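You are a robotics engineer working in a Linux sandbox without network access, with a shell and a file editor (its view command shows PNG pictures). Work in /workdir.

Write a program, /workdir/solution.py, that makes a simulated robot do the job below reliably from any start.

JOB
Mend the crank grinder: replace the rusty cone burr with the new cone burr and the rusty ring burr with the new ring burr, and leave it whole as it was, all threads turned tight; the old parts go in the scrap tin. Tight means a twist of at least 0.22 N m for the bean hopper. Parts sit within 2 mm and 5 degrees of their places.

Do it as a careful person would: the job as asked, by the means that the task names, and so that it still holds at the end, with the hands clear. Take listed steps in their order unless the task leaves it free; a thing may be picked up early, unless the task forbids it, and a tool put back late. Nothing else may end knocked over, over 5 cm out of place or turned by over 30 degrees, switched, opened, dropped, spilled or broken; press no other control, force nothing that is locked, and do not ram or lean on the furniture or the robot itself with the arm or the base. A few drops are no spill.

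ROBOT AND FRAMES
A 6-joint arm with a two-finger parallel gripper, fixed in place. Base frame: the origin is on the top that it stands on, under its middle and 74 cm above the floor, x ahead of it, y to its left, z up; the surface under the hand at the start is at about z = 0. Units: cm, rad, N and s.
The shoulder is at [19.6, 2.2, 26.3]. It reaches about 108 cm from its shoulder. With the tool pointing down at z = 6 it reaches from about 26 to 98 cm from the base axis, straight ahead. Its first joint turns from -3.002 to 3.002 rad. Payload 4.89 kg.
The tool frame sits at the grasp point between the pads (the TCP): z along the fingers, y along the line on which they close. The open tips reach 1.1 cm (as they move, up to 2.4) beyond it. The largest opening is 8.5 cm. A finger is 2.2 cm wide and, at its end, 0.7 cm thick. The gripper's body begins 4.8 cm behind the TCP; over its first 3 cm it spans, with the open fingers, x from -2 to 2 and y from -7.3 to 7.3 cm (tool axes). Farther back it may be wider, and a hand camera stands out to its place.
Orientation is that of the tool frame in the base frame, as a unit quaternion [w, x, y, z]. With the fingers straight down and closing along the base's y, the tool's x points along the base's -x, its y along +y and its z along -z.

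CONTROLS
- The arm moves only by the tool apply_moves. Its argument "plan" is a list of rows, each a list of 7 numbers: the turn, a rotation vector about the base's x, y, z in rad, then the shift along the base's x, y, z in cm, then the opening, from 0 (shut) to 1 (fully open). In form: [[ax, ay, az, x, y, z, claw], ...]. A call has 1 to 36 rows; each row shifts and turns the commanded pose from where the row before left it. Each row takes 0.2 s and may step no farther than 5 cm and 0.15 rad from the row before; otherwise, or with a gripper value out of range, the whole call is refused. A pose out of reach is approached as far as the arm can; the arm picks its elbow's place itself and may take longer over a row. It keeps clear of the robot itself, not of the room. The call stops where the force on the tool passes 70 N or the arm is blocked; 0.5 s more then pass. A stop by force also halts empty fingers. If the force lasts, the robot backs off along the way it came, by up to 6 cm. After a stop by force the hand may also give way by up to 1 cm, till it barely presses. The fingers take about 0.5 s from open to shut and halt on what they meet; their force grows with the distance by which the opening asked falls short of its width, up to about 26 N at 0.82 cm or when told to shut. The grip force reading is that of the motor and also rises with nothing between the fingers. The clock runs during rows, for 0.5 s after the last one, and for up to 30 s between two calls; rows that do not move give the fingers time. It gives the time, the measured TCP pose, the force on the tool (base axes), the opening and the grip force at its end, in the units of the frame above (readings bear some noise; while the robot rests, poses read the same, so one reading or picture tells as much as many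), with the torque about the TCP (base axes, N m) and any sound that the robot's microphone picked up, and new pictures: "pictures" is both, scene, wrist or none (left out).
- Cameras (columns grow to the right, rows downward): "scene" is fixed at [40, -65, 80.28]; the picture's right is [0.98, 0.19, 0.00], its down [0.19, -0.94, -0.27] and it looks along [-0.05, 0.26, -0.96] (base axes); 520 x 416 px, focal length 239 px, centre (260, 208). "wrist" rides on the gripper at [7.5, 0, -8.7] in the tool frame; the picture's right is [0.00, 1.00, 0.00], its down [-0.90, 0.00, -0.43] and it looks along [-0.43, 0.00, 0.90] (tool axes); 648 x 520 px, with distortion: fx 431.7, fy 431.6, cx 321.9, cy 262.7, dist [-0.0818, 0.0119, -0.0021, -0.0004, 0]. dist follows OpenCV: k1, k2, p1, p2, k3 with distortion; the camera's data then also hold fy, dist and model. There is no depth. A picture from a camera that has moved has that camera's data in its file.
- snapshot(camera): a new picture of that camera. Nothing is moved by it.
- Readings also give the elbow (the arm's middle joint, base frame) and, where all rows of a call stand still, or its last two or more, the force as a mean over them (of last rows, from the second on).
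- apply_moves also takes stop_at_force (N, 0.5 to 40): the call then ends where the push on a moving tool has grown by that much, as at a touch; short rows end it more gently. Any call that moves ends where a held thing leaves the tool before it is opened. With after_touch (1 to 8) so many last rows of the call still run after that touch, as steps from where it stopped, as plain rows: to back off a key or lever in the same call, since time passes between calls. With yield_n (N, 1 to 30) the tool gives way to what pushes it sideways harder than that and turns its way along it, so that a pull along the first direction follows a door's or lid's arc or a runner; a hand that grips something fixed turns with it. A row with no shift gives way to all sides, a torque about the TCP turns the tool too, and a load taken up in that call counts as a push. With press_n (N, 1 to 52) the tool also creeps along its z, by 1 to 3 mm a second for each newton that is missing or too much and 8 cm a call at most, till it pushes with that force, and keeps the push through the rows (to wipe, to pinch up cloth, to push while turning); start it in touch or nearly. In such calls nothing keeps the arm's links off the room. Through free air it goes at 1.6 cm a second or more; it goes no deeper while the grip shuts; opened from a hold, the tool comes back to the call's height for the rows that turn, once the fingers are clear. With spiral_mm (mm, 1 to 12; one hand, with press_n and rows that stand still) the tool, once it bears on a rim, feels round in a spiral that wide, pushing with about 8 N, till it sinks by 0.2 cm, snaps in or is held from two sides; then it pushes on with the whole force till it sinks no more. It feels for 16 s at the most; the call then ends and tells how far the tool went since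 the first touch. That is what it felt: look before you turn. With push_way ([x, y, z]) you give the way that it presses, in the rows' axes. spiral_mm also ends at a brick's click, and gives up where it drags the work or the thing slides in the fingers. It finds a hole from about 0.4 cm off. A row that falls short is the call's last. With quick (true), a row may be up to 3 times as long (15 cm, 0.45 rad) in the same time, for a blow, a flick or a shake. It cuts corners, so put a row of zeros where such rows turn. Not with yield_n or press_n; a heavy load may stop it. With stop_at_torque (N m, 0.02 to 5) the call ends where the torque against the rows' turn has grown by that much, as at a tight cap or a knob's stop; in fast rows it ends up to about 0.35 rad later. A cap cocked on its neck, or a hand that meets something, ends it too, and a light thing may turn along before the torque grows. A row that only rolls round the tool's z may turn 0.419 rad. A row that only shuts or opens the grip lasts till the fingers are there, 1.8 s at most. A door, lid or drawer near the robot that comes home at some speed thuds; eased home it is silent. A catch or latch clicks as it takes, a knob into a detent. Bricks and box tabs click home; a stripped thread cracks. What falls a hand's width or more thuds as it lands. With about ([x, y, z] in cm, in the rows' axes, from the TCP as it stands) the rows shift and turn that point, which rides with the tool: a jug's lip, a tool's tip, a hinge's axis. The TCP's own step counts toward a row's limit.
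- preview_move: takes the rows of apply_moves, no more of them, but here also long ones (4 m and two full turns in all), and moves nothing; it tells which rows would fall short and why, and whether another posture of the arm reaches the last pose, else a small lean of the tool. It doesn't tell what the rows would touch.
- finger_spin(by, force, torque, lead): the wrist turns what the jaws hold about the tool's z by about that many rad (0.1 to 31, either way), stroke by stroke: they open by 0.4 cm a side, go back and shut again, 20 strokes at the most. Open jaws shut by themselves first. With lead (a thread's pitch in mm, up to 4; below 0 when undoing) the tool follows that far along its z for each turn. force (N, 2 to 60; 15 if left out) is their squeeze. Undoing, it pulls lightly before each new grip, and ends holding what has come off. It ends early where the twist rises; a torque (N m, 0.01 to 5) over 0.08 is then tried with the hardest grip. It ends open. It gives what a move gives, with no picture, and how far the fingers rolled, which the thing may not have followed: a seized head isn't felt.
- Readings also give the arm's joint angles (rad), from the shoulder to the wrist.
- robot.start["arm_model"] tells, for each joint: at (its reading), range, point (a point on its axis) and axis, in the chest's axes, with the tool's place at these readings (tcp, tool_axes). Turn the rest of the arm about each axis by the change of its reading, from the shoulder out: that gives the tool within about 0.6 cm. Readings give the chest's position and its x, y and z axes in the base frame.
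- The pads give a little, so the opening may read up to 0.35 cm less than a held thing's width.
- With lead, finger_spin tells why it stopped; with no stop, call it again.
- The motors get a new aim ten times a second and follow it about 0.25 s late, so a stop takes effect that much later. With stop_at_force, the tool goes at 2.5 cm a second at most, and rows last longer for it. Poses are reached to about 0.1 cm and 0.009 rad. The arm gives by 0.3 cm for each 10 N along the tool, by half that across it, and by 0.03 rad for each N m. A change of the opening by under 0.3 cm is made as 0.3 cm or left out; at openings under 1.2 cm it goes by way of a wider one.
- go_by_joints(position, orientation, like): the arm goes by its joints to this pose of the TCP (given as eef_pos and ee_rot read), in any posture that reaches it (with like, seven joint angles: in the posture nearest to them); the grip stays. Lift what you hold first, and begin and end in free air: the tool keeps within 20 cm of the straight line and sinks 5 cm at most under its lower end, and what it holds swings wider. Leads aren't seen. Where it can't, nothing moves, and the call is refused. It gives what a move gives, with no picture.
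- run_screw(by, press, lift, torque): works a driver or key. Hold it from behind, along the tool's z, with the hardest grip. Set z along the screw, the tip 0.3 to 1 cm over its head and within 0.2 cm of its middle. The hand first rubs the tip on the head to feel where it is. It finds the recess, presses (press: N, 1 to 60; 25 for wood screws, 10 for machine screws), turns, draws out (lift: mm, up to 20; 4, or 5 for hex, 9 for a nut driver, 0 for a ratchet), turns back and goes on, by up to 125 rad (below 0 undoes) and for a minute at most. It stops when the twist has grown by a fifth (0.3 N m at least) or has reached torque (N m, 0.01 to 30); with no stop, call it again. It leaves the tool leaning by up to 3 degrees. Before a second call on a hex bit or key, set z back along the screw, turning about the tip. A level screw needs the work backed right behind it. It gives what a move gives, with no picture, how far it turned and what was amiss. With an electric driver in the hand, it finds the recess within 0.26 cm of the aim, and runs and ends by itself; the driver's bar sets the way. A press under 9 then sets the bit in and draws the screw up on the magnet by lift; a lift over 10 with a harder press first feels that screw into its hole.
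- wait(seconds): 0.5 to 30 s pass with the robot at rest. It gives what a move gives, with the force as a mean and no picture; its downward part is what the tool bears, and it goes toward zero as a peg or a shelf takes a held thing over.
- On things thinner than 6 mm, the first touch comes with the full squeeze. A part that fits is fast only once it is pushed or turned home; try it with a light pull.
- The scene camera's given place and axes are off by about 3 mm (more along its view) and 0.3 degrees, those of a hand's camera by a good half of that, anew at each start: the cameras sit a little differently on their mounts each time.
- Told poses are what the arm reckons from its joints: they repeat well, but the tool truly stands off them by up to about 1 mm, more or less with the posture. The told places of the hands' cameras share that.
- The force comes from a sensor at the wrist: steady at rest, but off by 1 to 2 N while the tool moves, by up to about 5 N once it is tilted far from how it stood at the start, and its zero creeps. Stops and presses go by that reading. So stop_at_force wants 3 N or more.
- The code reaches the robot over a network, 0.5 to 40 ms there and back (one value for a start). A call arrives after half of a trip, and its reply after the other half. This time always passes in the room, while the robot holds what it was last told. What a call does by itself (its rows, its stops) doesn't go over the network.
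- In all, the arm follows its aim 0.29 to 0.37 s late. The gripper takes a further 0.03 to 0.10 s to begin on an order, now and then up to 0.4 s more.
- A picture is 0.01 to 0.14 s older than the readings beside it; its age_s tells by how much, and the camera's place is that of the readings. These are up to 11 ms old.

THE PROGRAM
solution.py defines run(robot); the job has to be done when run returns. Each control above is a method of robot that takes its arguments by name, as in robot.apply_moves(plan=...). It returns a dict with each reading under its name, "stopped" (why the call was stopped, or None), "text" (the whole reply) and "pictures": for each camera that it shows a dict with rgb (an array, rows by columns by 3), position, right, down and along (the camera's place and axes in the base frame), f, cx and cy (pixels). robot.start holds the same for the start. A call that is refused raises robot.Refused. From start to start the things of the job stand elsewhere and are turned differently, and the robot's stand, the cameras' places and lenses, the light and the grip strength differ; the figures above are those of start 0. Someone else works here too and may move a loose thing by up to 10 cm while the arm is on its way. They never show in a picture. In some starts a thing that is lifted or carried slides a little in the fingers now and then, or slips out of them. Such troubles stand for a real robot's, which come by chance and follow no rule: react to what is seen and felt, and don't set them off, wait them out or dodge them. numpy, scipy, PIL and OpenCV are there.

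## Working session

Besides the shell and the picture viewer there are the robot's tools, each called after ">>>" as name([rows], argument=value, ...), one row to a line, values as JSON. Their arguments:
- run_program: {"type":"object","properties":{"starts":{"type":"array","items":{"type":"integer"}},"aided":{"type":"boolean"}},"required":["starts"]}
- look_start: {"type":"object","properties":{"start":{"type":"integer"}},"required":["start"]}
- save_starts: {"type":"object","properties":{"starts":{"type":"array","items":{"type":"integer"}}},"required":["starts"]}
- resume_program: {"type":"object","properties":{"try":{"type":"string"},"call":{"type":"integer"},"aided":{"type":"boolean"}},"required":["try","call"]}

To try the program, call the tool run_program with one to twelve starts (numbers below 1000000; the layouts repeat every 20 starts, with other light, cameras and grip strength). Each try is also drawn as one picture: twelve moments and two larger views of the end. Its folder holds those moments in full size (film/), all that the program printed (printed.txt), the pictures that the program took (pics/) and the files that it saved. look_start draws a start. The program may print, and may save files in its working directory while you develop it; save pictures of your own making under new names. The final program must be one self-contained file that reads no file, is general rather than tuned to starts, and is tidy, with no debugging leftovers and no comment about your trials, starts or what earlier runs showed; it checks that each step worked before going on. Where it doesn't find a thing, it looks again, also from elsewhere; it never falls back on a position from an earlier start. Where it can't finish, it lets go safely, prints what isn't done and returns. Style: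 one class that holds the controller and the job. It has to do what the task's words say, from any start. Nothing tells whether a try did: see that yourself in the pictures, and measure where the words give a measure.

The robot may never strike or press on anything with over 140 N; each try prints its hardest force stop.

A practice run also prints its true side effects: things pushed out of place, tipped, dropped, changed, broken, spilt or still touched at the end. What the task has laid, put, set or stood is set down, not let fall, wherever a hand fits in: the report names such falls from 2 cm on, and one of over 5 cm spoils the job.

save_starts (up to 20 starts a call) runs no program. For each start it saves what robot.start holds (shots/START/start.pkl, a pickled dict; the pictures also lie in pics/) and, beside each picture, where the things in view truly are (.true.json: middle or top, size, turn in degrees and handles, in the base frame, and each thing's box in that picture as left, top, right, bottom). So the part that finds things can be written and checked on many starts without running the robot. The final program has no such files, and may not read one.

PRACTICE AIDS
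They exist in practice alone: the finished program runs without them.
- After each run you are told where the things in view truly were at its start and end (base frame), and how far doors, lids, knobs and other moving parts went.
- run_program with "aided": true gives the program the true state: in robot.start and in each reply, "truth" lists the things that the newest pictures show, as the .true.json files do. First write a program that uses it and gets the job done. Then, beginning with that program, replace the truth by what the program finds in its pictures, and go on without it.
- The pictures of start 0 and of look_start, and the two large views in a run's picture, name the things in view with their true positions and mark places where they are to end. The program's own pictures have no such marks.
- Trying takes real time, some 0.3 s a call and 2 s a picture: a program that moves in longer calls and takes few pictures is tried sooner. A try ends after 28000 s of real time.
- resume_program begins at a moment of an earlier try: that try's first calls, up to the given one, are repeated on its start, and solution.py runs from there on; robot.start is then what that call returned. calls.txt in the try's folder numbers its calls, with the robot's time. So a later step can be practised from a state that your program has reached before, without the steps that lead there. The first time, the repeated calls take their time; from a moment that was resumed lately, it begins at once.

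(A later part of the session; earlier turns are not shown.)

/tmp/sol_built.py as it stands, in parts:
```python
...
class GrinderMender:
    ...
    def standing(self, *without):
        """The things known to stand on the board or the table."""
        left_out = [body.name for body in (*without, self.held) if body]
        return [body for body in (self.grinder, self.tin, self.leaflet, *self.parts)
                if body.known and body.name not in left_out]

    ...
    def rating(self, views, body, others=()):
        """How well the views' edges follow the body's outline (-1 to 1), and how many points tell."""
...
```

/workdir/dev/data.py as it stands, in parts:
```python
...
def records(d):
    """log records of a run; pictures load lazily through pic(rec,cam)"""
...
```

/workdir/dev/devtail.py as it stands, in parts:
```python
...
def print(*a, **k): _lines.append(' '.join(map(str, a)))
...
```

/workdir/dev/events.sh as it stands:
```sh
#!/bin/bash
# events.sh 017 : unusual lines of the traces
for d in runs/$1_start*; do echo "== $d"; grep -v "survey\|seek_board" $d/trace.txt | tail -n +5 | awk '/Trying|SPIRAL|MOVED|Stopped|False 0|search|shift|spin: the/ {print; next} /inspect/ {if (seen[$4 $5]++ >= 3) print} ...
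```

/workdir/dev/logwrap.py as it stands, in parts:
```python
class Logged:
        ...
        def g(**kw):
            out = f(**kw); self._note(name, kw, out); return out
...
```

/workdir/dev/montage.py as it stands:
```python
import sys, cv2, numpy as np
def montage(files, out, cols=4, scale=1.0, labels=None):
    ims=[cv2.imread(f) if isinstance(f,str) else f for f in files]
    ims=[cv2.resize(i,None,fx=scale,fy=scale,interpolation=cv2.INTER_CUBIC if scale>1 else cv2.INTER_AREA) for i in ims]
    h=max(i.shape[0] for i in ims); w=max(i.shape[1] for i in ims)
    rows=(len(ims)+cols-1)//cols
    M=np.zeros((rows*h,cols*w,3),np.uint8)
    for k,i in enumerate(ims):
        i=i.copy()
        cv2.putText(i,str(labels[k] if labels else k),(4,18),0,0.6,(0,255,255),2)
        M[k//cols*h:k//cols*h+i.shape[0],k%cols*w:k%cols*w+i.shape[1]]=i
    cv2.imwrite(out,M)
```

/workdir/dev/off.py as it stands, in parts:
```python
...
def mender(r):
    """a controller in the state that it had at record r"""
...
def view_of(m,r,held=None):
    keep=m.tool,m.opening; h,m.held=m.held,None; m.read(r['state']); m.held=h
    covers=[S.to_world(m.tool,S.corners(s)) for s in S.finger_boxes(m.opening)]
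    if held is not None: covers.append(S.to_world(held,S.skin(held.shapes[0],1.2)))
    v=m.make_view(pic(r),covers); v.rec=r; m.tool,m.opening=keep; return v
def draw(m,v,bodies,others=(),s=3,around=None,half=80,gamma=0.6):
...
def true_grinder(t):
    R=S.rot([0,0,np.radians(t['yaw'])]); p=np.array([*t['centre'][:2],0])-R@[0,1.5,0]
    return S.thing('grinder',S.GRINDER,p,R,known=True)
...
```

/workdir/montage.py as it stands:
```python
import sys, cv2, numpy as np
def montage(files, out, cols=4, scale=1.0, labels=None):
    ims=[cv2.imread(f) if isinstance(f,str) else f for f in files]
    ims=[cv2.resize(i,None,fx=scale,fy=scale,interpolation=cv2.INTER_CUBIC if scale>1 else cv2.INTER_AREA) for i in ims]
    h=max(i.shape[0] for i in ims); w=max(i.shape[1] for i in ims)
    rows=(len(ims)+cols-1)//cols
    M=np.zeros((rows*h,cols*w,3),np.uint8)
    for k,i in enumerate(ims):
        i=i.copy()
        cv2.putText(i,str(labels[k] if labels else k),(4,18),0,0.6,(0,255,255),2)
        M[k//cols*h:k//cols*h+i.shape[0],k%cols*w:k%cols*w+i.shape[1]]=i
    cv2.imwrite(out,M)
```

```bash
cd /workdir && dev/events.sh 017 170; cat dev/data.py; cat py
```

```text
== runs/017_start0
  [20 t42 c9.7] search:new ring 1 tilts reach 34: 0.67 at G[-23.5   2.2   2.6] err [ 0.05  0.01 -0.03] tilt 0/0 yaw -154.0
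  [129 t301 c0.3] search:new cone 1 tilts reach 3: 0.53 at G[-0.6 -9.9  2.8] err [-0.02 -0.04 -0.  ] tilt 0/0 yaw 102.0
  [129 t301 c2.0] search:new cone 19 tilts reach 3: 0.53 at G[-0.6 -9.9  2.8] err [-0.02 -0.04 -0.  ] tilt 0/0 yaw 102.0
  [134 t308 c0.0] shift:grinder err [ 0.66  0.64 -0.05] tilt 0/0 yaw -45.0
  [134 t308 c1.4] track: MOVED grinder True err [ 0.66  0.64 -0.05] tilt 0/0 yaw -45.0 tin True err [ 0.03 -0.09 -0.12] tilt 0/0 yaw -45.0
Trying again with the new cone burr: something has been moved.
  [143 t320 c0.0] shift:grinder err [ 0.   -0.08 -0.05] tilt 0/0 yaw -45.0
  [143 t320 c3.0] track: MOVED grinder True err [ 0.   -0.08 -0.05] tilt 0/0 yaw -45.0 tin True err [ 0.03 -0.09 -0.12] tilt 0/0 yaw -45.0
Trying again with the new cone burr: it slipped out of the fingers.
  [168 t357 c1.6] search:new cone 1 tilts reach 13: 0.62 at G[-12.1   9.2   2.8] err [-0.05 -0.04 -0.04] tilt 0/0 yaw 158.0
  [204 t411 c0.6] inspect:new cone True 0.66 G[-0.1 -0.1 15.4] z 13.70 err [-0.   -0.09  0.1 ] tilt 0/0 yaw 73.0 | grinder err [ 0.   -0.09 -0.05] tilt 0/0 yaw -45.0 off 
  [293 t610 c0.0] spin: the twist at the wrist rose to the torque asked for [18.099]
  [302 t621 c0.6] inspect:bean hopper True 0.75 G[-0.1 -0.1 17.7] z 13.73 err [-0.02 -0.09 -0.07] tilt 0/0 yaw 31.0 | grinder err [ 0.15 -0.09 -0.05] tilt 0/0 yaw -46.0 o
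== runs/017_start2
  [20 t38 c11.5] search:new ring 1 tilts reach 34: 0.66 at G[-16.1  11.2   2.5] err [-0.05 -0.   -0.09] tilt 0/0 yaw 111.0
  [219 t500 c0.0] spin: the twist at the wrist rose to the torque asked for [18.029]
  [228 t512 c0.6] inspect:bean hopper True 0.81 G[-0.1 -0.  17.7] z 13.72 err [-0.02 -0.04  0.02] tilt 0/0 yaw -48.0 | grinder err [ 0.01 -0.12 -0.05] tilt 0/0 yaw -90.0 
== runs/017_start3
  [19 t39 c11.0] search:new ring 1 tilts reach 34: 0.81 at G[-16.3 -10.8   2.6] err [ 0.03 -0.04 -0.04] tilt 0/0 yaw -26.0
Trying again with the bean hopper: the bean hopper has shifted in the fingers.
  [66 t252 c0.0] shift:grinder err [ 0.01 -0.   -0.05] tilt 0/0 yaw -83.0
  [66 t252 c3.3] track: MOVED grinder True err [ 0.01 -0.   -0.05] tilt 0/0 yaw -83.0 tin True err [ 0.02 -0.05  0.  ] tilt 0/0 yaw -90.0
  [245 t502 c0.3] bring_to_axis:new ring SPIRAL z 13.97 err [-0.03 -0.   -0.23] tilt 0/0 yaw -146.0 time: 502.1
  [258 t522 c0.5] inspect:new ring True 0.75 G[-0.7 -0.  15.1] z 13.59 err [ 0.07  0.04 -0.01] tilt 0/0 yaw -83.0 | grinder err [ 0.02 -0.05 -0.05] tilt 0/0 yaw -82.0 off
  [282 t629 c0.1] spin: the twist at the wrist rose to the torque asked for [18.064]
  [291 t640 c0.6] inspect:bean hopper True 0.85 G[-0.7 -0.1 17.8] z 13.79 err [-0.    0.02 -0.01] tilt 0/0 yaw 58.0 | grinder err [ 0.02 -0.05 -0.05] tilt 0/0 yaw -83.0 o
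== runs/017_start4
  [19 t37 c11.9] search:new ring 1 tilts reach 34: 0.65 at G[-13.9   8.8   2.6] err [-0.08  0.01 -0.03] tilt 0/0 yaw 167.0
  [217 t502 c0.0] spin: the twist at the wrist rose to the torque asked for [18.291]
  [226 t514 c0.6] inspect:bean hopper True 0.82 G[-0.2 -0.1 17.8] z 13.78 err [-0.11 -0.04 -0.02] tilt 0/0 yaw 31.0 | grinder err [-0.06  0.03 -0.05] tilt 0/0 yaw -46.0 o
== runs/017_start5
  [19 t37 c11.3] search:new ring 1 tilts reach 34: 0.70 at G[-12.4 -12.2   2.5] err [ 0.02  0.11 -0.14] tilt 0/0 yaw 102.0
Trying again with the bean hopper: it slipped out of the fingers.
  [53 t206 c3.4] search:bean hopper 1 tilts reach 13: 0.20 at G[-27.1   1.4   3.9] err [-0.87 -2.36  0.92] tilt 0/90 yaw 1.0
  [53 t206 c4.6] search:bean hopper 2 tilts reach 13: 0.71 at G[-29.6   2.3   2.9] err [ 0.03  0.1  -0.07] tilt 89/90 yaw 1.0
  [244 t468 c0.4] inspect:bean hopper True 0.79 G[-20.    2.5   5.1] z 1.11 err [-0.    0.02  0.01] tilt 0/0 yaw -60.0
  [261 t509 c0.3] bring_to_axis:bean hopper SPIRAL z 14.68 err [-0.03  0.07 -0.02] tilt 0/0 yaw -45.0 time: 509.1
  [262 t584 c0.0] spin: the twist at the wrist rose to the torque asked for [18.326]
  [271 t595 c2.2] search:bean hopper 1 tilts reach 7: 0.81 at G[-0.4  0.1 17.8] err [ 0.02 -0.01 -0.02] tilt 0/0 yaw -45.0
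  [271 t595 c2.9] inspect:bean hopper True 0.81 G[-0.4  0.1 17.8] z 13.78 err [ 0.02 -0.01 -0.02] tilt 0/0 yaw -45.0 | grinder err [-0.16 -0.24 -0.05] tilt 0/0 yaw -93.0 
  [276 t604 c0.0] shift:grinder err [ 0.03  0.02 -0.05] tilt 0/0 yaw -93.0
  [276 t604 c0.0] track: MOVED grinder True err [ 0.03  0.02 -0.05] tilt 0/0 yaw -93.0 tin True err [-0.02  0.04 -0.08] tilt 0/0 yaw -90.0
Trying again with the bean hopper: something has been moved.
  [285 t615 c2.1] search:bean hopper 1 tilts reach 7: 0.81 at G[-0.4  0.1 17.7] err [ 0.   -0.   -0.05] tilt 0/0 yaw -45.0
  [285 t615 c2.8] inspect:bean hopper True 0.81 G[-0.4  0.1 17.7] z 13.75 err [ 0.   -0.   -0.05] tilt 0/0 yaw -45.0 | grinder err [ 0.03  0.02 -0.05] tilt 0/0 yaw -93.0 
== runs/017_start6
  [19 t37 c11.3] search:new ring 1 tilts reach 34: 0.63 at G[-11.3   6.7   2.6] err [-0.07  0.   -0.04] tilt 0/0 yaw 70.0
Trying again with the new cone burr: its key does not catch.
  [228 t549 c0.0] spin: the twist at the wrist rose to the torque asked for [17.628, 1.274]
  [237 t560 c0.6] inspect:bean hopper True 0.86 G[-0.1 -0.1 17.8] z 13.80 err [-0.06  0.02 -0.  ] tilt 0/0 yaw -43.0 | grinder err [-0.01 -0.09 -0.05] tilt 0/0 yaw -91.0 
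== runs/017_start7
  [20 t38 c11.4] search:new ring 1 tilts reach 34: 0.72 at G[ -2.6 -11.    2.5] err [-0.03  0.   -0.07] tilt 0/0 yaw 49.0
  [213 t450 c0.3] bring_to_axis:new ring SPIRAL z 14.14 err [ 0.01 -0.   -0.16] tilt 0/3 yaw 140.0 time: 449.7
  [231 t478 c0.0] shift:grinder err [ 0.21 -0.25 -0.05] tilt 0/0 yaw 135.0
  [231 t478 c1.3] track: MOVED grinder True err [ 0.21 -0.25 -0.05] tilt 0/0 yaw 135.0 tin True err [-0.03 -0.05 -0.13] tilt 0/0 yaw 135.0
Trying again with the new ring burr: something has been moved.
  [241 t490 c0.7] search:new ring 1 tilts reach 4: 0.63 at G[ 0.1  0.1 15.5] err [-0.28  0.02  0.44] tilt 0/0 yaw 136.0
  [241 t490 c1.3] inspect:new ring True 0.65 G[ 0.1  0.1 15.5] z 14.04 err [-0.28  0.02  0.44] tilt 0/0 yaw 136.0 | grinder err [ 0.02  0.01 -0.05] tilt 0/0 yaw 135.0 off
Trying again with the new ring burr: the new ring burr has shifted in the fingers.
  [275 t536 c0.6] inspect:new ring True 0.80 G[-0.  0. 15.] z 13.47 err [-0.03  0.03 -0.13] tilt 0/0 yaw 137.0 | grinder err [ 0.24 -0.   -0.05] tilt 0/0 yaw 135.0 off [0
  [292 t564 c0.3] bring_to_axis:new ring SPIRAL z 14.03 err [-0.08 -0.   -0.17] tilt 0/0 yaw 169.0 time: 564.3
  [305 t584 c0.6] inspect:new ring True 0.79 G[ 0.1 -0.  15. ] z 13.53 err [-0.08  0.01 -0.07] tilt 0/0 yaw 137.0 | grinder err [ 0.19  0.04 -0.05] tilt 0/0 yaw 135.0 off
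  [335 t640 c0.6] inspect:new ring True 0.74 G[ 0.1 -0.  15. ] z 13.54 err [-0.08 -0.   -0.06] tilt 0/0 yaw -43.0 | grinder err [-0.05 -0.   -0.05] tilt 0/0 yaw 135.0 off
  [359 t751 c0.1] spin: the twist at the wrist rose to the torque asked for [18.029]
  [368 t763 c0.7] inspect:bean hopper True 0.84 G[ 0.  -0.1 17.7] z 13.69 err [-0.02  0.01 -0.01] tilt 0/0 yaw -170.0 | grinder err [-0.05 -0.   -0.05] tilt 0/0 yaw 135.0
== runs/017_start9
  [19 t36 c11.5] search:new ring 1 tilts reach 34: 0.69 at G[-22.3   6.2   2.5] err [-0.12 -0.08 -0.07] tilt 0/0 yaw -143.0
  [239 t458 c0.3] bring_to_axis:new ring SPIRAL z 14.36 err [-0.05  0.   -0.04] tilt 1/7 yaw 107.0 time: 457.7
  [276 t581 c0.0] spin: the twist at the wrist rose to the torque asked for [18.047]
  [285 t592 c0.6] inspect:bean hopper True 0.84 G[-0.1 -0.1 17.8] z 13.83 err [ 0.01 -0.02  0.13] tilt 0/0 yaw -47.0 | grinder err [ 0.01 -0.03 -0.05] tilt 0/0 yaw -90.0 
import glob, pickle, cv2, numpy as np, os
def records(d):
    """log records of a run; pictures load lazily through pic(rec,cam)"""
    L=pickle.load(open(d+'/log.pkl','rb'))
    files={c:sorted(glob.glob(f'{d}/pics/*_{c}.png'),key=lambda f:int(os.path.basename(f).split('_')[0])) for c in ('wrist','scene')}
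    k={'wrist':0,'scene':0}; last=None; true={}
    for i,r in enumerate(L):
        r['i']=i
        if 'eef_pos' in r: last=r
        r['state']=last
        for t in r.get('truth') or []:
            if 'centre' in t: true[t['name']]=t
        r['true']=dict(true); r['now']={t['name']:t for t in r.get('truth') or [] if 'centre' in t}
        for c,p in r['pictures'].items():
            p['file']=files[c][k[c]] if k[c]<len(files[c]) else None; k[c]+=1
    return L
def pic(r,c='wrist'):
    p=dict(r['pictures'][c]); p['rgb']=cv2.imread(p['file'])[:,:,::-1].copy(); return p
#!/bin/bash
PYTHONPATH=/workdir/dev:/workdir:$PYTHONPATH exec python3 "$@"
```

```bash
cd /workdir && time ./py dev/axis.py; cat runs/017_start2/trace.txt | cut -c1-200
```

```text
t0 27 bean hopp part  0.02 -0.06 | body -0.01 -0.04 0.80 | neck  0.00  0.00 0.00 0 | multi  0.00  0.00 0.00
t0 62 rusty rin part -0.01 -0.05 | body  0.00 -0.05 0.78 | neck -0.00 -0.05 0.72 97 | multi -0.00 -0.06 0.72
t0 96 rusty con part  0.02 -0.05 | body  0.01 -0.06 0.80 | neck  0.01 -0.05 0.80 158 | multi  0.03 -0.07 0.80
t0 204 new cone  part -0.02 -0.06 | body -0.02 -0.08 0.80 | neck -0.01 -0.08 0.76 158 | multi  0.03 -0.12 0.78
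t0 240 new ring  part -0.01 -0.05 | body -0.00 -0.07 0.73 | neck -0.01 -0.06 0.57 94 | multi -0.01 -0.06 0.57
t0 269 new ring  part -0.04 -0.03 | body -0.01 -0.06 0.76 | neck  0.01 -0.08 0.66 99 | multi  0.03 -0.10 0.67
t0 302 bean hopp part  0.02 -0.06 | body  0.04 -0.07 0.74 | neck  0.00  0.00 0.00 0 | multi  0.00  0.00 0.00
t2 27 bean hopp part -0.04 -0.03 | body -0.09  0.01 0.86 | neck  0.00  0.00 0.00 0 | multi  0.00  0.00 0.00
t2 62 rusty rin part -0.09  0.02 | body -0.08 -0.01 0.84 | neck -0.09  0.00 0.78 99 | multi -0.09  0.00 0.78
t2 96 rusty con part -0.07 -0.02 | body -0.07 -0.01 0.86 | neck -0.07 -0.01 0.84 158 | multi -0.07 -0.01 0.84
t2 159 new cone  part -0.09  0.01 | body -0.10  0.02 0.86 | neck -0.09  0.00 0.85 158 | multi -0.09  0.01 0.85
t2 195 new ring  part -0.07  0.01 | body -0.10 -0.05 0.85 | neck -0.08 -0.07 0.71 99 | multi -0.09 -0.07 0.73
t2 228 bean hopp part -0.02 -0.04 | body -0.04 -0.07 0.83 | neck  0.00  0.00 0.00 0 | multi  0.00  0.00 0.00
t3 26 bean hopp part  0.04  0.01 | body  0.02  0.00 0.88 | neck  0.00  0.00 0.00 0 | multi  0.00  0.00 0.00
t3 66 rusty rin part  0.03  0.03 | body -0.03  0.00 0.86 | neck -0.01 -0.00 0.81 99 | multi -0.01 -0.00 0.81
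t3 100 rusty con part  0.08  0.02 | body  0.04 -0.00 0.87 | neck  0.04  0.00 0.82 158 | multi  0.02  0.02 0.83
t3 163 new cone  part  0.04  0.01 | body  0.04 -0.03 0.89 | neck  0.04 -0.02 0.82 158 | multi  0.04 -0.03 0.83
t3 199 new ring  part  0.03  0.01 | body  0.02 -0.01 0.84 | neck  0.02  0.02 0.69 94 | multi  0.02  0.02 0.69
t3 228 new ring  part  0.04  0.01 | body  0.05 -0.04 0.82 | neck  0.03 -0.03 0.68 98 | multi -0.20 -0.23 0.72
t3 258 new ring  part  0.06  0.05 | body  0.01 -0.02 0.84 | neck  0.02 -0.03 0.73 98 | multi  0.02 -0.04 0.74
t3 291 bean hopp part -0.01  0.01 | body -0.00 -0.01 0.79 | neck  0.00  0.00 0.00 0 | multi  0.00  0.00 0.00
t4 26 bean hopp part -0.08  0.02 | body -0.09  0.01 0.82 | neck  0.00  0.00 0.00 0 | multi  0.00  0.00 0.00
t4 61 rusty rin part -0.03 -0.02 | body -0.00 -0.01 0.82 | neck -0.01 -0.02 0.73 98 | multi -0.01 -0.04 0.73
t4 95 rusty con part -0.01 -0.02 | body -0.01 -0.02 0.84 | neck -0.01 -0.02 0.82 158 | multi -0.01 -0.02 0.82
t4 157 new cone  part -0.02 -0.00 | body -0.02  0.01 0.84 | neck -0.02  0.01 0.82 158 | multi -0.03  0.00 0.82
t4 193 new ring  part -0.05  0.00 | body -0.02 -0.03 0.81 | neck -0.04 -0.03 0.66 96 | multi -0.11 -0.00 0.67
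t4 226 bean hopp part -0.07 -0.02 | body -0.04 -0.03 0.76 | neck  0.00  0.00 0.00 0 | multi  0.00  0.00 0.00
t5 26 bean hopp part  0.00  0.02 | body -0.01  0.07 0.81 | neck  0.00  0.00 0.00 0 | multi  0.00  0.00 0.00
t5 104 rusty rin part -0.04  0.09 | body -0.02  0.08 0.81 | neck -0.04  0.06 0.75 99 | multi -0.04  0.06 0.75
t5 138 rusty con part -0.03  0.06 | body -0.02  0.06 0.84 | neck -0.02  0.06 0.81 158 | multi -0.03  0.06 0.81
t5 201 new cone  part -0.04  0.05 | body -0.05  0.07 0.83 | neck -0.05  0.07 0.81 158 | multi -0.05  0.07 0.81
t5 237 new ring  part -0.05  0.06 | body -0.05  0.00 0.80 | neck -0.06  0.00 0.68 99 | multi -0.06  0.00 0.68
t5 271 bean hopp part  0.02  0.01 | body  0.04  0.00 0.83 | neck  0.00  0.00 0.00 0 | multi  0.00  0.00 0.00
t5 285 bean hopp part  0.00  0.01 | body  0.02  0.05 0.77 | neck  0.00  0.00 0.00 0 | multi  0.00  0.00 0.00
t6 26 bean hopp part -0.06 -0.00 | body -0.08  0.02 0.88 | neck  0.00  0.00 0.00 0 | multi  0.00  0.00 0.00
t6 61 rusty rin part -0.06  0.05 | body -0.06  0.02 0.85 | neck -0.06  0.03 0.75 98 | multi -0.08  0.03 0.78
t6 95 rusty con part -0.06  0.05 | body -0.07  0.03 0.86 | neck -0.06  0.04 0.82 158 | multi -0.06  0.04 0.82
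t6 166 new cone  part -0.03  0.06 | body -0.03  0.05 0.86 | neck -0.03  0.06 0.82 158 | multi -0.04  0.07 0.82
t6 203 new ring  part -0.05 -0.01 | body -0.05 -0.02 0.83 | neck -0.07 -0.02 0.71 99 | multi -0.04 -0.06 0.72
t6 237 bean hopp part -0.06  0.00 | body -0.04 -0.03 0.84 | neck  0.00  0.00 0.00 0 | multi  0.00  0.00 0.00
t7 27 bean hopp part -0.03 -0.03 | body  0.00 -0.02 0.85 | neck  0.00  0.00 0.00 0 | multi  0.00  0.00 0.00
t7 62 rusty rin part -0.08 -0.00 | body -0.10  0.02 0.81 | neck -0.05 -0.00 0.73 99 | multi -0.12 -0.00 0.73
t7 96 rusty con part -0.09 -0.00 | body -0.07 -0.01 0.86 | neck -0.08 -0.02 0.81 158 | multi -0.08 -0.02 0.81
t7 159 new cone  part -0.09  0.01 | body -0.09  0.01 0.83 | neck -0.07 -0.01 0.83 158 | multi -0.07 -0.01 0.83
t7 196 new ring  part -0.11  0.05 | body -0.05  0.02 0.82 | neck -0.04  0.01 0.66 97 | multi  0.18 -0.23 0.69
t7 226 new ring  part -0.05 -0.01 | body -0.09  0.02 0.81 | neck -0.10  0.01 0.67 99 | multi -0.12  0.02 0.68
t7 241 new ring  part -0.04  0.00 | body -0.08  0.00 0.78 | neck -0.06 -0.00 0.69 98 | multi -0.08  0.01 0.70
t7 275 new ring  part -0.00 -0.01 | body -0.02  0.04 0.78 | neck -0.04  0.05 0.66 99 | multi  0.21  0.04 0.69
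t7 305 new ring  part -0.06  0.03 | body -0.04 -0.01 0.80 | neck  0.00 -0.02 0.69 98 | multi  0.10  0.02 0.72
t7 335 new ring  part -0.11  0.02 | body -0.05 -0.00 0.80 | neck -0.04 -0.01 0.67 97 | multi  0.07 -0.22 0.69
t7 368 bean hopp part -0.05  0.03 | body -0.09  0.07 0.78 | neck  0.00  0.00 0.00 0 | multi  0.00  0.00 0.00
t9 26 bean hopp part -0.03 -0.04 | body -0.04 -0.08 0.83 | neck  0.00  0.00 0.00 0 | multi  0.00  0.00 0.00
t9 61 rusty rin part  0.02 -0.05 | body  0.04 -0.11 0.84 | neck  0.03 -0.07 0.78 98 | multi  0.03 -0.07 0.78
t9 95 rusty con part  0.02 -0.06 | body  0.03 -0.08 0.85 | neck  0.03 -0.06 0.82 158 | multi  0.06 -0.05 0.82
t9 185 new cone  part -0.02 -0.04 | body  0.01 -0.07 0.84 | neck  0.02 -0.07 0.80 158 | multi  0.02 -0.07 0.80
t9 222 new ring  part  0.01 -0.05 | body  0.02 -0.14 0.77 | neck  0.01 -0.07 0.65 98 | multi  0.01 -0.07 0.65
t9 252 new ring  part -0.01 -0.07 | body -0.04 -0.14 0.82 | neck -0.05 -0.12 0.67 98 | multi -0.06 -0.15 0.74
t9 285 bean hopp part  0.01 -0.02 | body  0.03 -0.11 0.85 | neck  0.00  0.00 0.00 0 | multi  0.00  0.00 0.00
  [0 t0 c3.7] seek_board: 0.84 [ 28.99 -55.98   0.  ]
  [4 t8 c0.6] seek_board: 0.87 [ 29.56 -55.88   0.  ]
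  [13 t26 c0.0] shift:grinder err [-0.07 -0.05 -0.05] tilt 0/0 yaw -90.0
  [13 t26 c0.0] shift:scrap tin err [-0.07 -0.05 -0.13] tilt 0/0 yaw -90.0
  [13 t26 c0.2] track: MOVED grinder True err [-0.07 -0.05 -0.05] tilt 0/0 yaw -90.0 tin True err [-0.07 -0.05 -0.13] tilt 0/0 yaw -90.0
  [20 t38 c10.9] search:new cone 1 tilts reach 34: 0.66 at G[-12.7  -5.1   2.7] err [-0.09 -0.01 -0.07] tilt 0/0 yaw 45.0
  [20 t38 c11.5] search:new ring 1 tilts reach 34: 0.66 at G[-16.1  11.2   2.5] err [-0.05 -0.   -0.09] tilt 0/0 yaw 111.0
  [20 t38 c27.8] survey: mount [-0.12 -0.04 -0.01] [-0.1  -0.05 -0.06] | grinder err [-0.07 -0.05 -0.05] tilt 0/0 yaw -90.0 | scrap tin err [-0.07 -0.05 -0.13] tilt 0/0 yaw -90.0 | bean hopper err [-0
  [27 t69 c0.6] inspect:bean hopper True 0.87 G[ 0.   0.  17.7] z 13.72 err [-0.04 -0.03 -0.08] tilt 0/0 yaw -90.0 | grinder err [-0.07 -0.05 -0.05] tilt 0/0 yaw -90.0 off [-0.01  0.03]
  [37 t182 c0.1] spin: it has come off its thread and is still held [-15.708, -6.283]
  [38 t184 c0.3] pick_up:bean hopper w 5.96 grip [-0.   -0.    5.76] skew 0.0 lean 0 roll -2.7
  [42 t191 c0.0] measure_grip:bean hopper 0.76 grip [ 0.04 -0.06  5.9 ] skew 0.4 err [-0.01 -0.03 -0.03] tilt 1/1 yaw -52.0
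  [45 t197 c0.0] lower:bean hopper above 0.01 z 1.12 err [-0.02 -0.02  0.02] tilt 0/1 yaw -52.0
  [55 t208 c0.5] inspect:bean hopper True 0.84 G[-20.  -11.6   5.1] z 1.06 err [-0.07 -0.05 -0.04] tilt 0/0 yaw -52.0
  [62 t218 c0.7] inspect:rusty ring True 0.81 G[-0. -0. 15.] z 13.55 err [-0.09  0.01 -0.05] tilt 0/0 yaw -90.0 | grinder err [-0.09 -0.   -0.05] tilt 0/0 yaw -90.0 off [-0.01  0.  ]
  [71 t230 c0.5] pick_up:rusty ring w 4.33 grip [-0.02  0.    3.72] skew 0.1 lean 0 roll -0.3
  [76 t236 c0.0] measure_grip:rusty ring 0.82 grip [-0.13 -0.05  3.8 ] skew 1.2 err [-0.03 -0.14 -0.08] tilt 1/0 yaw -97.0
  [79 t240 c0.0] lower:rusty ring above 0.02 z 1.39 err [-0.   -0.07 -0.11] tilt 0/1 yaw -97.0
  [89 t251 c0.4] inspect:rusty ring True 0.82 G[17.5 -5.1  2.9] z 1.41 err [-0.03  0.02 -0.09] tilt 0/0 yaw -97.0
  [96 t261 c0.7] inspect:rusty cone True 0.85 G[ 0.   0.  15.4] z 13.67 err [-0.07 -0.01  0.07] tilt 0/0 yaw -90.0 | grinder err [-0.07 -0.01 -0.05] tilt 0/0 yaw -90.0 off [0. 0.]
  [105 t273 c0.4] pick_up:rusty cone w 1.55 grip [ 0.   -0.    4.33] skew 0.1 lean 0 roll -0.6
  [109 t277 c0.0] measure_grip:rusty cone 0.61 grip [ 0.   -0.07  4.47] skew 0.3 err [ 0.01 -0.05 -0.1 ] tilt 0/0 yaw -68.0
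  [112 t282 c0.0] lower:rusty cone above 0.10 z 1.45 err [-0.05 -0.03 -0.05] tilt 0/0 yaw -67.0
  [122 t294 c0.4] inspect:rusty cone True 0.71 G[18.5  0.9  3.3] z 1.58 err [-0.07  0.    0.08] tilt 0/0 yaw -67.0
  [130 t304 c0.5] inspect:new cone True 0.71 G[-12.6  -5.1   2.7] z 1.03 err [-0.05 -0.06 -0.07] tilt 0/0 yaw 45.0
  [139 t316 c0.4] pick_up:new cone w 1.53 grip [0.   0.   4.28] skew 0.3 lean 0 roll -0.4
  [143 t320 c0.0] measure_grip:new cone 0.65 grip [ 0.05 -0.02  4.25] skew 0.4 err [-0.02  0.02 -0.01] tilt 1/0 yaw 60.0
  [146 t326 c0.0] lower:new cone above -0.35 z 15.05 err [-0.04  0.02 -0.05] tilt 0/0 yaw 59.0
  [147 t330 c0.0] turn:new cone -1.15 True roll 0.094 z 14.41 Tz 0.04 err [-0.04 -0.01 -0.09] tilt 0/0 yaw 23.0
  [148 t331 c0.0] turn:new cone 0.17 False roll -0.083 z 14.42 Tz 0.02 err [-0.04 -0.   -0.08] tilt 0/0 yaw 33.0
  [159 t345 c0.6] inspect:new cone True 0.72 G[-0.  -0.  15.4] z 13.71 err [-0.09  0.01  0.11] tilt 0/0 yaw 33.0 | grinder err [-0.08 -0.   -0.05] tilt 0/0 yaw -90.0 off [-0.01 -0.02]
  [166 t355 c0.4] inspect:new ring True 0.68 G[-16.1  11.2   2.5] z 1.02 err [-0.04 -0.03 -0.08] tilt 0/0 yaw 111.0
  [175 t367 c0.4] pick_up:new ring w 4.28 grip [-0.01 -0.    3.71] skew 0.1 lean 0 roll -0.6
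  [179 t372 c0.0] measure_grip:new ring 0.65 grip [-0.06 -0.06  3.71] skew 0.3 err [-0.05 -0.   -0.07] tilt 1/0 yaw 97.0
  [182 t377 c0.0] lower:new ring above -0.82 z 14.08 err [-0.01 -0.03 -0.12] tilt 0/0 yaw 97.0
  [183 t379 c0.0] turn:new ring -3.24 True roll -0.439 z 13.91 Tz 0.03 err [ 0.06 -0.14 -0.09] tilt 0/0 yaw 90.0
  [184 t380 c0.0] turn:new ring 0.05 False roll -0.479 z 14.00 Tz -0.23 err [-0.01 -0.14 -0.1 ] tilt 0/0 yaw 92.0
  [195 t393 c0.7] inspect:new ring True 0.77 G[-0.1  0.  15.1] z 13.57 err [-0.07 -0.04 -0.03] tilt 0/0 yaw 92.0 | grinder err [-0.09 -0.02 -0.05] tilt 0/0 yaw -90.0 off [-0.08  0.01]
  [202 t403 c0.5] inspect:bean hopper True 0.84 G[-19.9 -11.6   5. ] z 1.02 err [-0.06 -0.07 -0.08] tilt 0/0 yaw -52.0
  [211 t416 c0.4] pick_up:bean hopper w 5.88 grip [-0.01  0.    5.6 ] skew 0.1 lean 0 roll -0.6
  [215 t420 c0.0] measure_grip:bean hopper 0.65 grip [ 0.03 -0.02  5.58] skew 0.1 err [ 0.   -0.02  0.02] tilt 0/0 yaw -38.0
  [218 t426 c0.0] lower:bean hopper above -0.35 z 14.65 err [-0.09  0.03 -0.05] tilt 0/0 yaw -38.0
  [219 t500 c0.0] spin: the twist at the wrist rose to the torque asked for [18.029]
  [228 t512 c0.6] inspect:bean hopper True 0.81 G[-0.1 -0.  17.7] z 13.72 err [-0.02 -0.04  0.02] tilt 0/0 yaw -48.0 | grinder err [ 0.01 -0.12 -0.05] tilt 0/0 yaw -90.0 off [-0.08 -0.04]
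  [235 t522 c0.5] inspect:rusty ring True 0.84 G[17.5 -5.1  2.9] z 1.42 err [-0.03  0.02 -0.08] tilt 0/0 yaw -97.0
  [242 t531 c0.4] inspect:rusty cone True 0.72 G[18.5  0.9  3.2] z 1.53 err [-0.09 -0.01  0.03] tilt 0/0 yaw -67.0
The grinder is mended.
OK 0.0/2 0.0/2 0.1/42 real 519 cpu 40
real	0m29.788s
user	0m30.096s
sys	0m0.310s
```

```bash
cd /workdir && cat > dev/trk.py <<'E'
from off import *
import sys
rows=[]; ims=[]
for run in sorted(glob.glob('runs/017_start*')+glob.glob('runs/015_start*')):
    try: L=records(run)
    except Exception: continue
    for r in L:
        if 'wrist' not in r['pictures'] or not r.get('belief') or not r['tag'].startswith(('pick_up','')) : continue
        if r['tag'].startswith(('inspect','survey')) or not r['belief']['grinder'][2]: continue
        m=mender(r); v=view_of(m,r,m.held)
        for body in (m.grinder,m.tin):
            o=m.standing(body); ra,c=m.rating([v],body,o)
            if c>=30 and ra<0.62:
                t=r['true']['crank grinder']; g=true_grinder(t)
                print(run[5:],r['i'],r['tag'],body.name,'%.2f %d'%(ra,c),'grinder err',(m.grinder.place-g.place)[:2])
                if run[5:8]=='017' and ra<0.56: ims.append(draw(m,v,[body],o,s=1))
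montage(ims[:9],'view/a.png',3)
E
./py dev/trk.py
```

```text
017_start0 134 pick_up:new cone burr grinder 0.47 40 grinder err [-0.01 -0.02]
017_start0 148 pick_up:new cone burr grinder 0.40 37 grinder err [-0.02 -0.05]
017_start0 168  grinder 0.60 74 grinder err [-0.02 -0.05]
017_start0 245 pick_up:new ring burr grinder 0.59 130 grinder err [-0.03 -0.02]
017_start2 207 pick_up:bean hopper grinder 0.57 31 grinder err [-0.09 -0.02]
017_start3 233 pick_up:new ring burr grinder 0.43 135 grinder err [-0.21 -0.18]
017_start3 241 bring_to_axis:new ring burr grinder 0.43 123 grinder err [-0.21 -0.18]
017_start4 133 pick_up:new cone burr grinder 0.58 34 grinder err [-0.02  0.01]
017_start4 213 bring_to_axis:bean hopper grinder 0.60 108 grinder err [-0.15  0.02]
017_start5 75 pick_up:bean hopper grinder 0.48 118 grinder err [0.01 0.02]
017_start5 151  scrap tin 0.59 34 grinder err [-0.02  0.06]
017_start5 276 pick_up:bean hopper grinder 0.50 87 grinder err [-0.16 -0.32]
017_start7 201 pick_up:new ring burr grinder 0.56 126 grinder err [-0.36  0.21]
017_start7 209 bring_to_axis:new ring burr grinder 0.61 124 grinder err [-0.26  0.21]
017_start7 231 pick_up:new ring burr grinder 0.52 122 grinder err [-0.26  0.21]
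017_start7 280 pick_up:new ring burr grinder 0.51 127 grinder err [0.23 0.01]
017_start7 288 bring_to_axis:new ring burr grinder 0.57 125 grinder err [0.23 0.01]
017_start7 310 pick_up:new ring burr grinder 0.59 116 grinder err [0.18 0.05]
017_start7 318 bring_to_axis:new ring burr grinder 0.53 119 grinder err [0.18 0.05]
017_start9 135 pick_up:new cone burr grinder 0.57 41 grinder err [ 0.06 -0.  ]
017_start9 227 pick_up:new ring burr grinder 0.47 131 grinder err [ 0.33 -0.09]
017_start9 235 bring_to_axis:new ring burr grinder 0.53 128 grinder err [ 0.33 -0.09]
```

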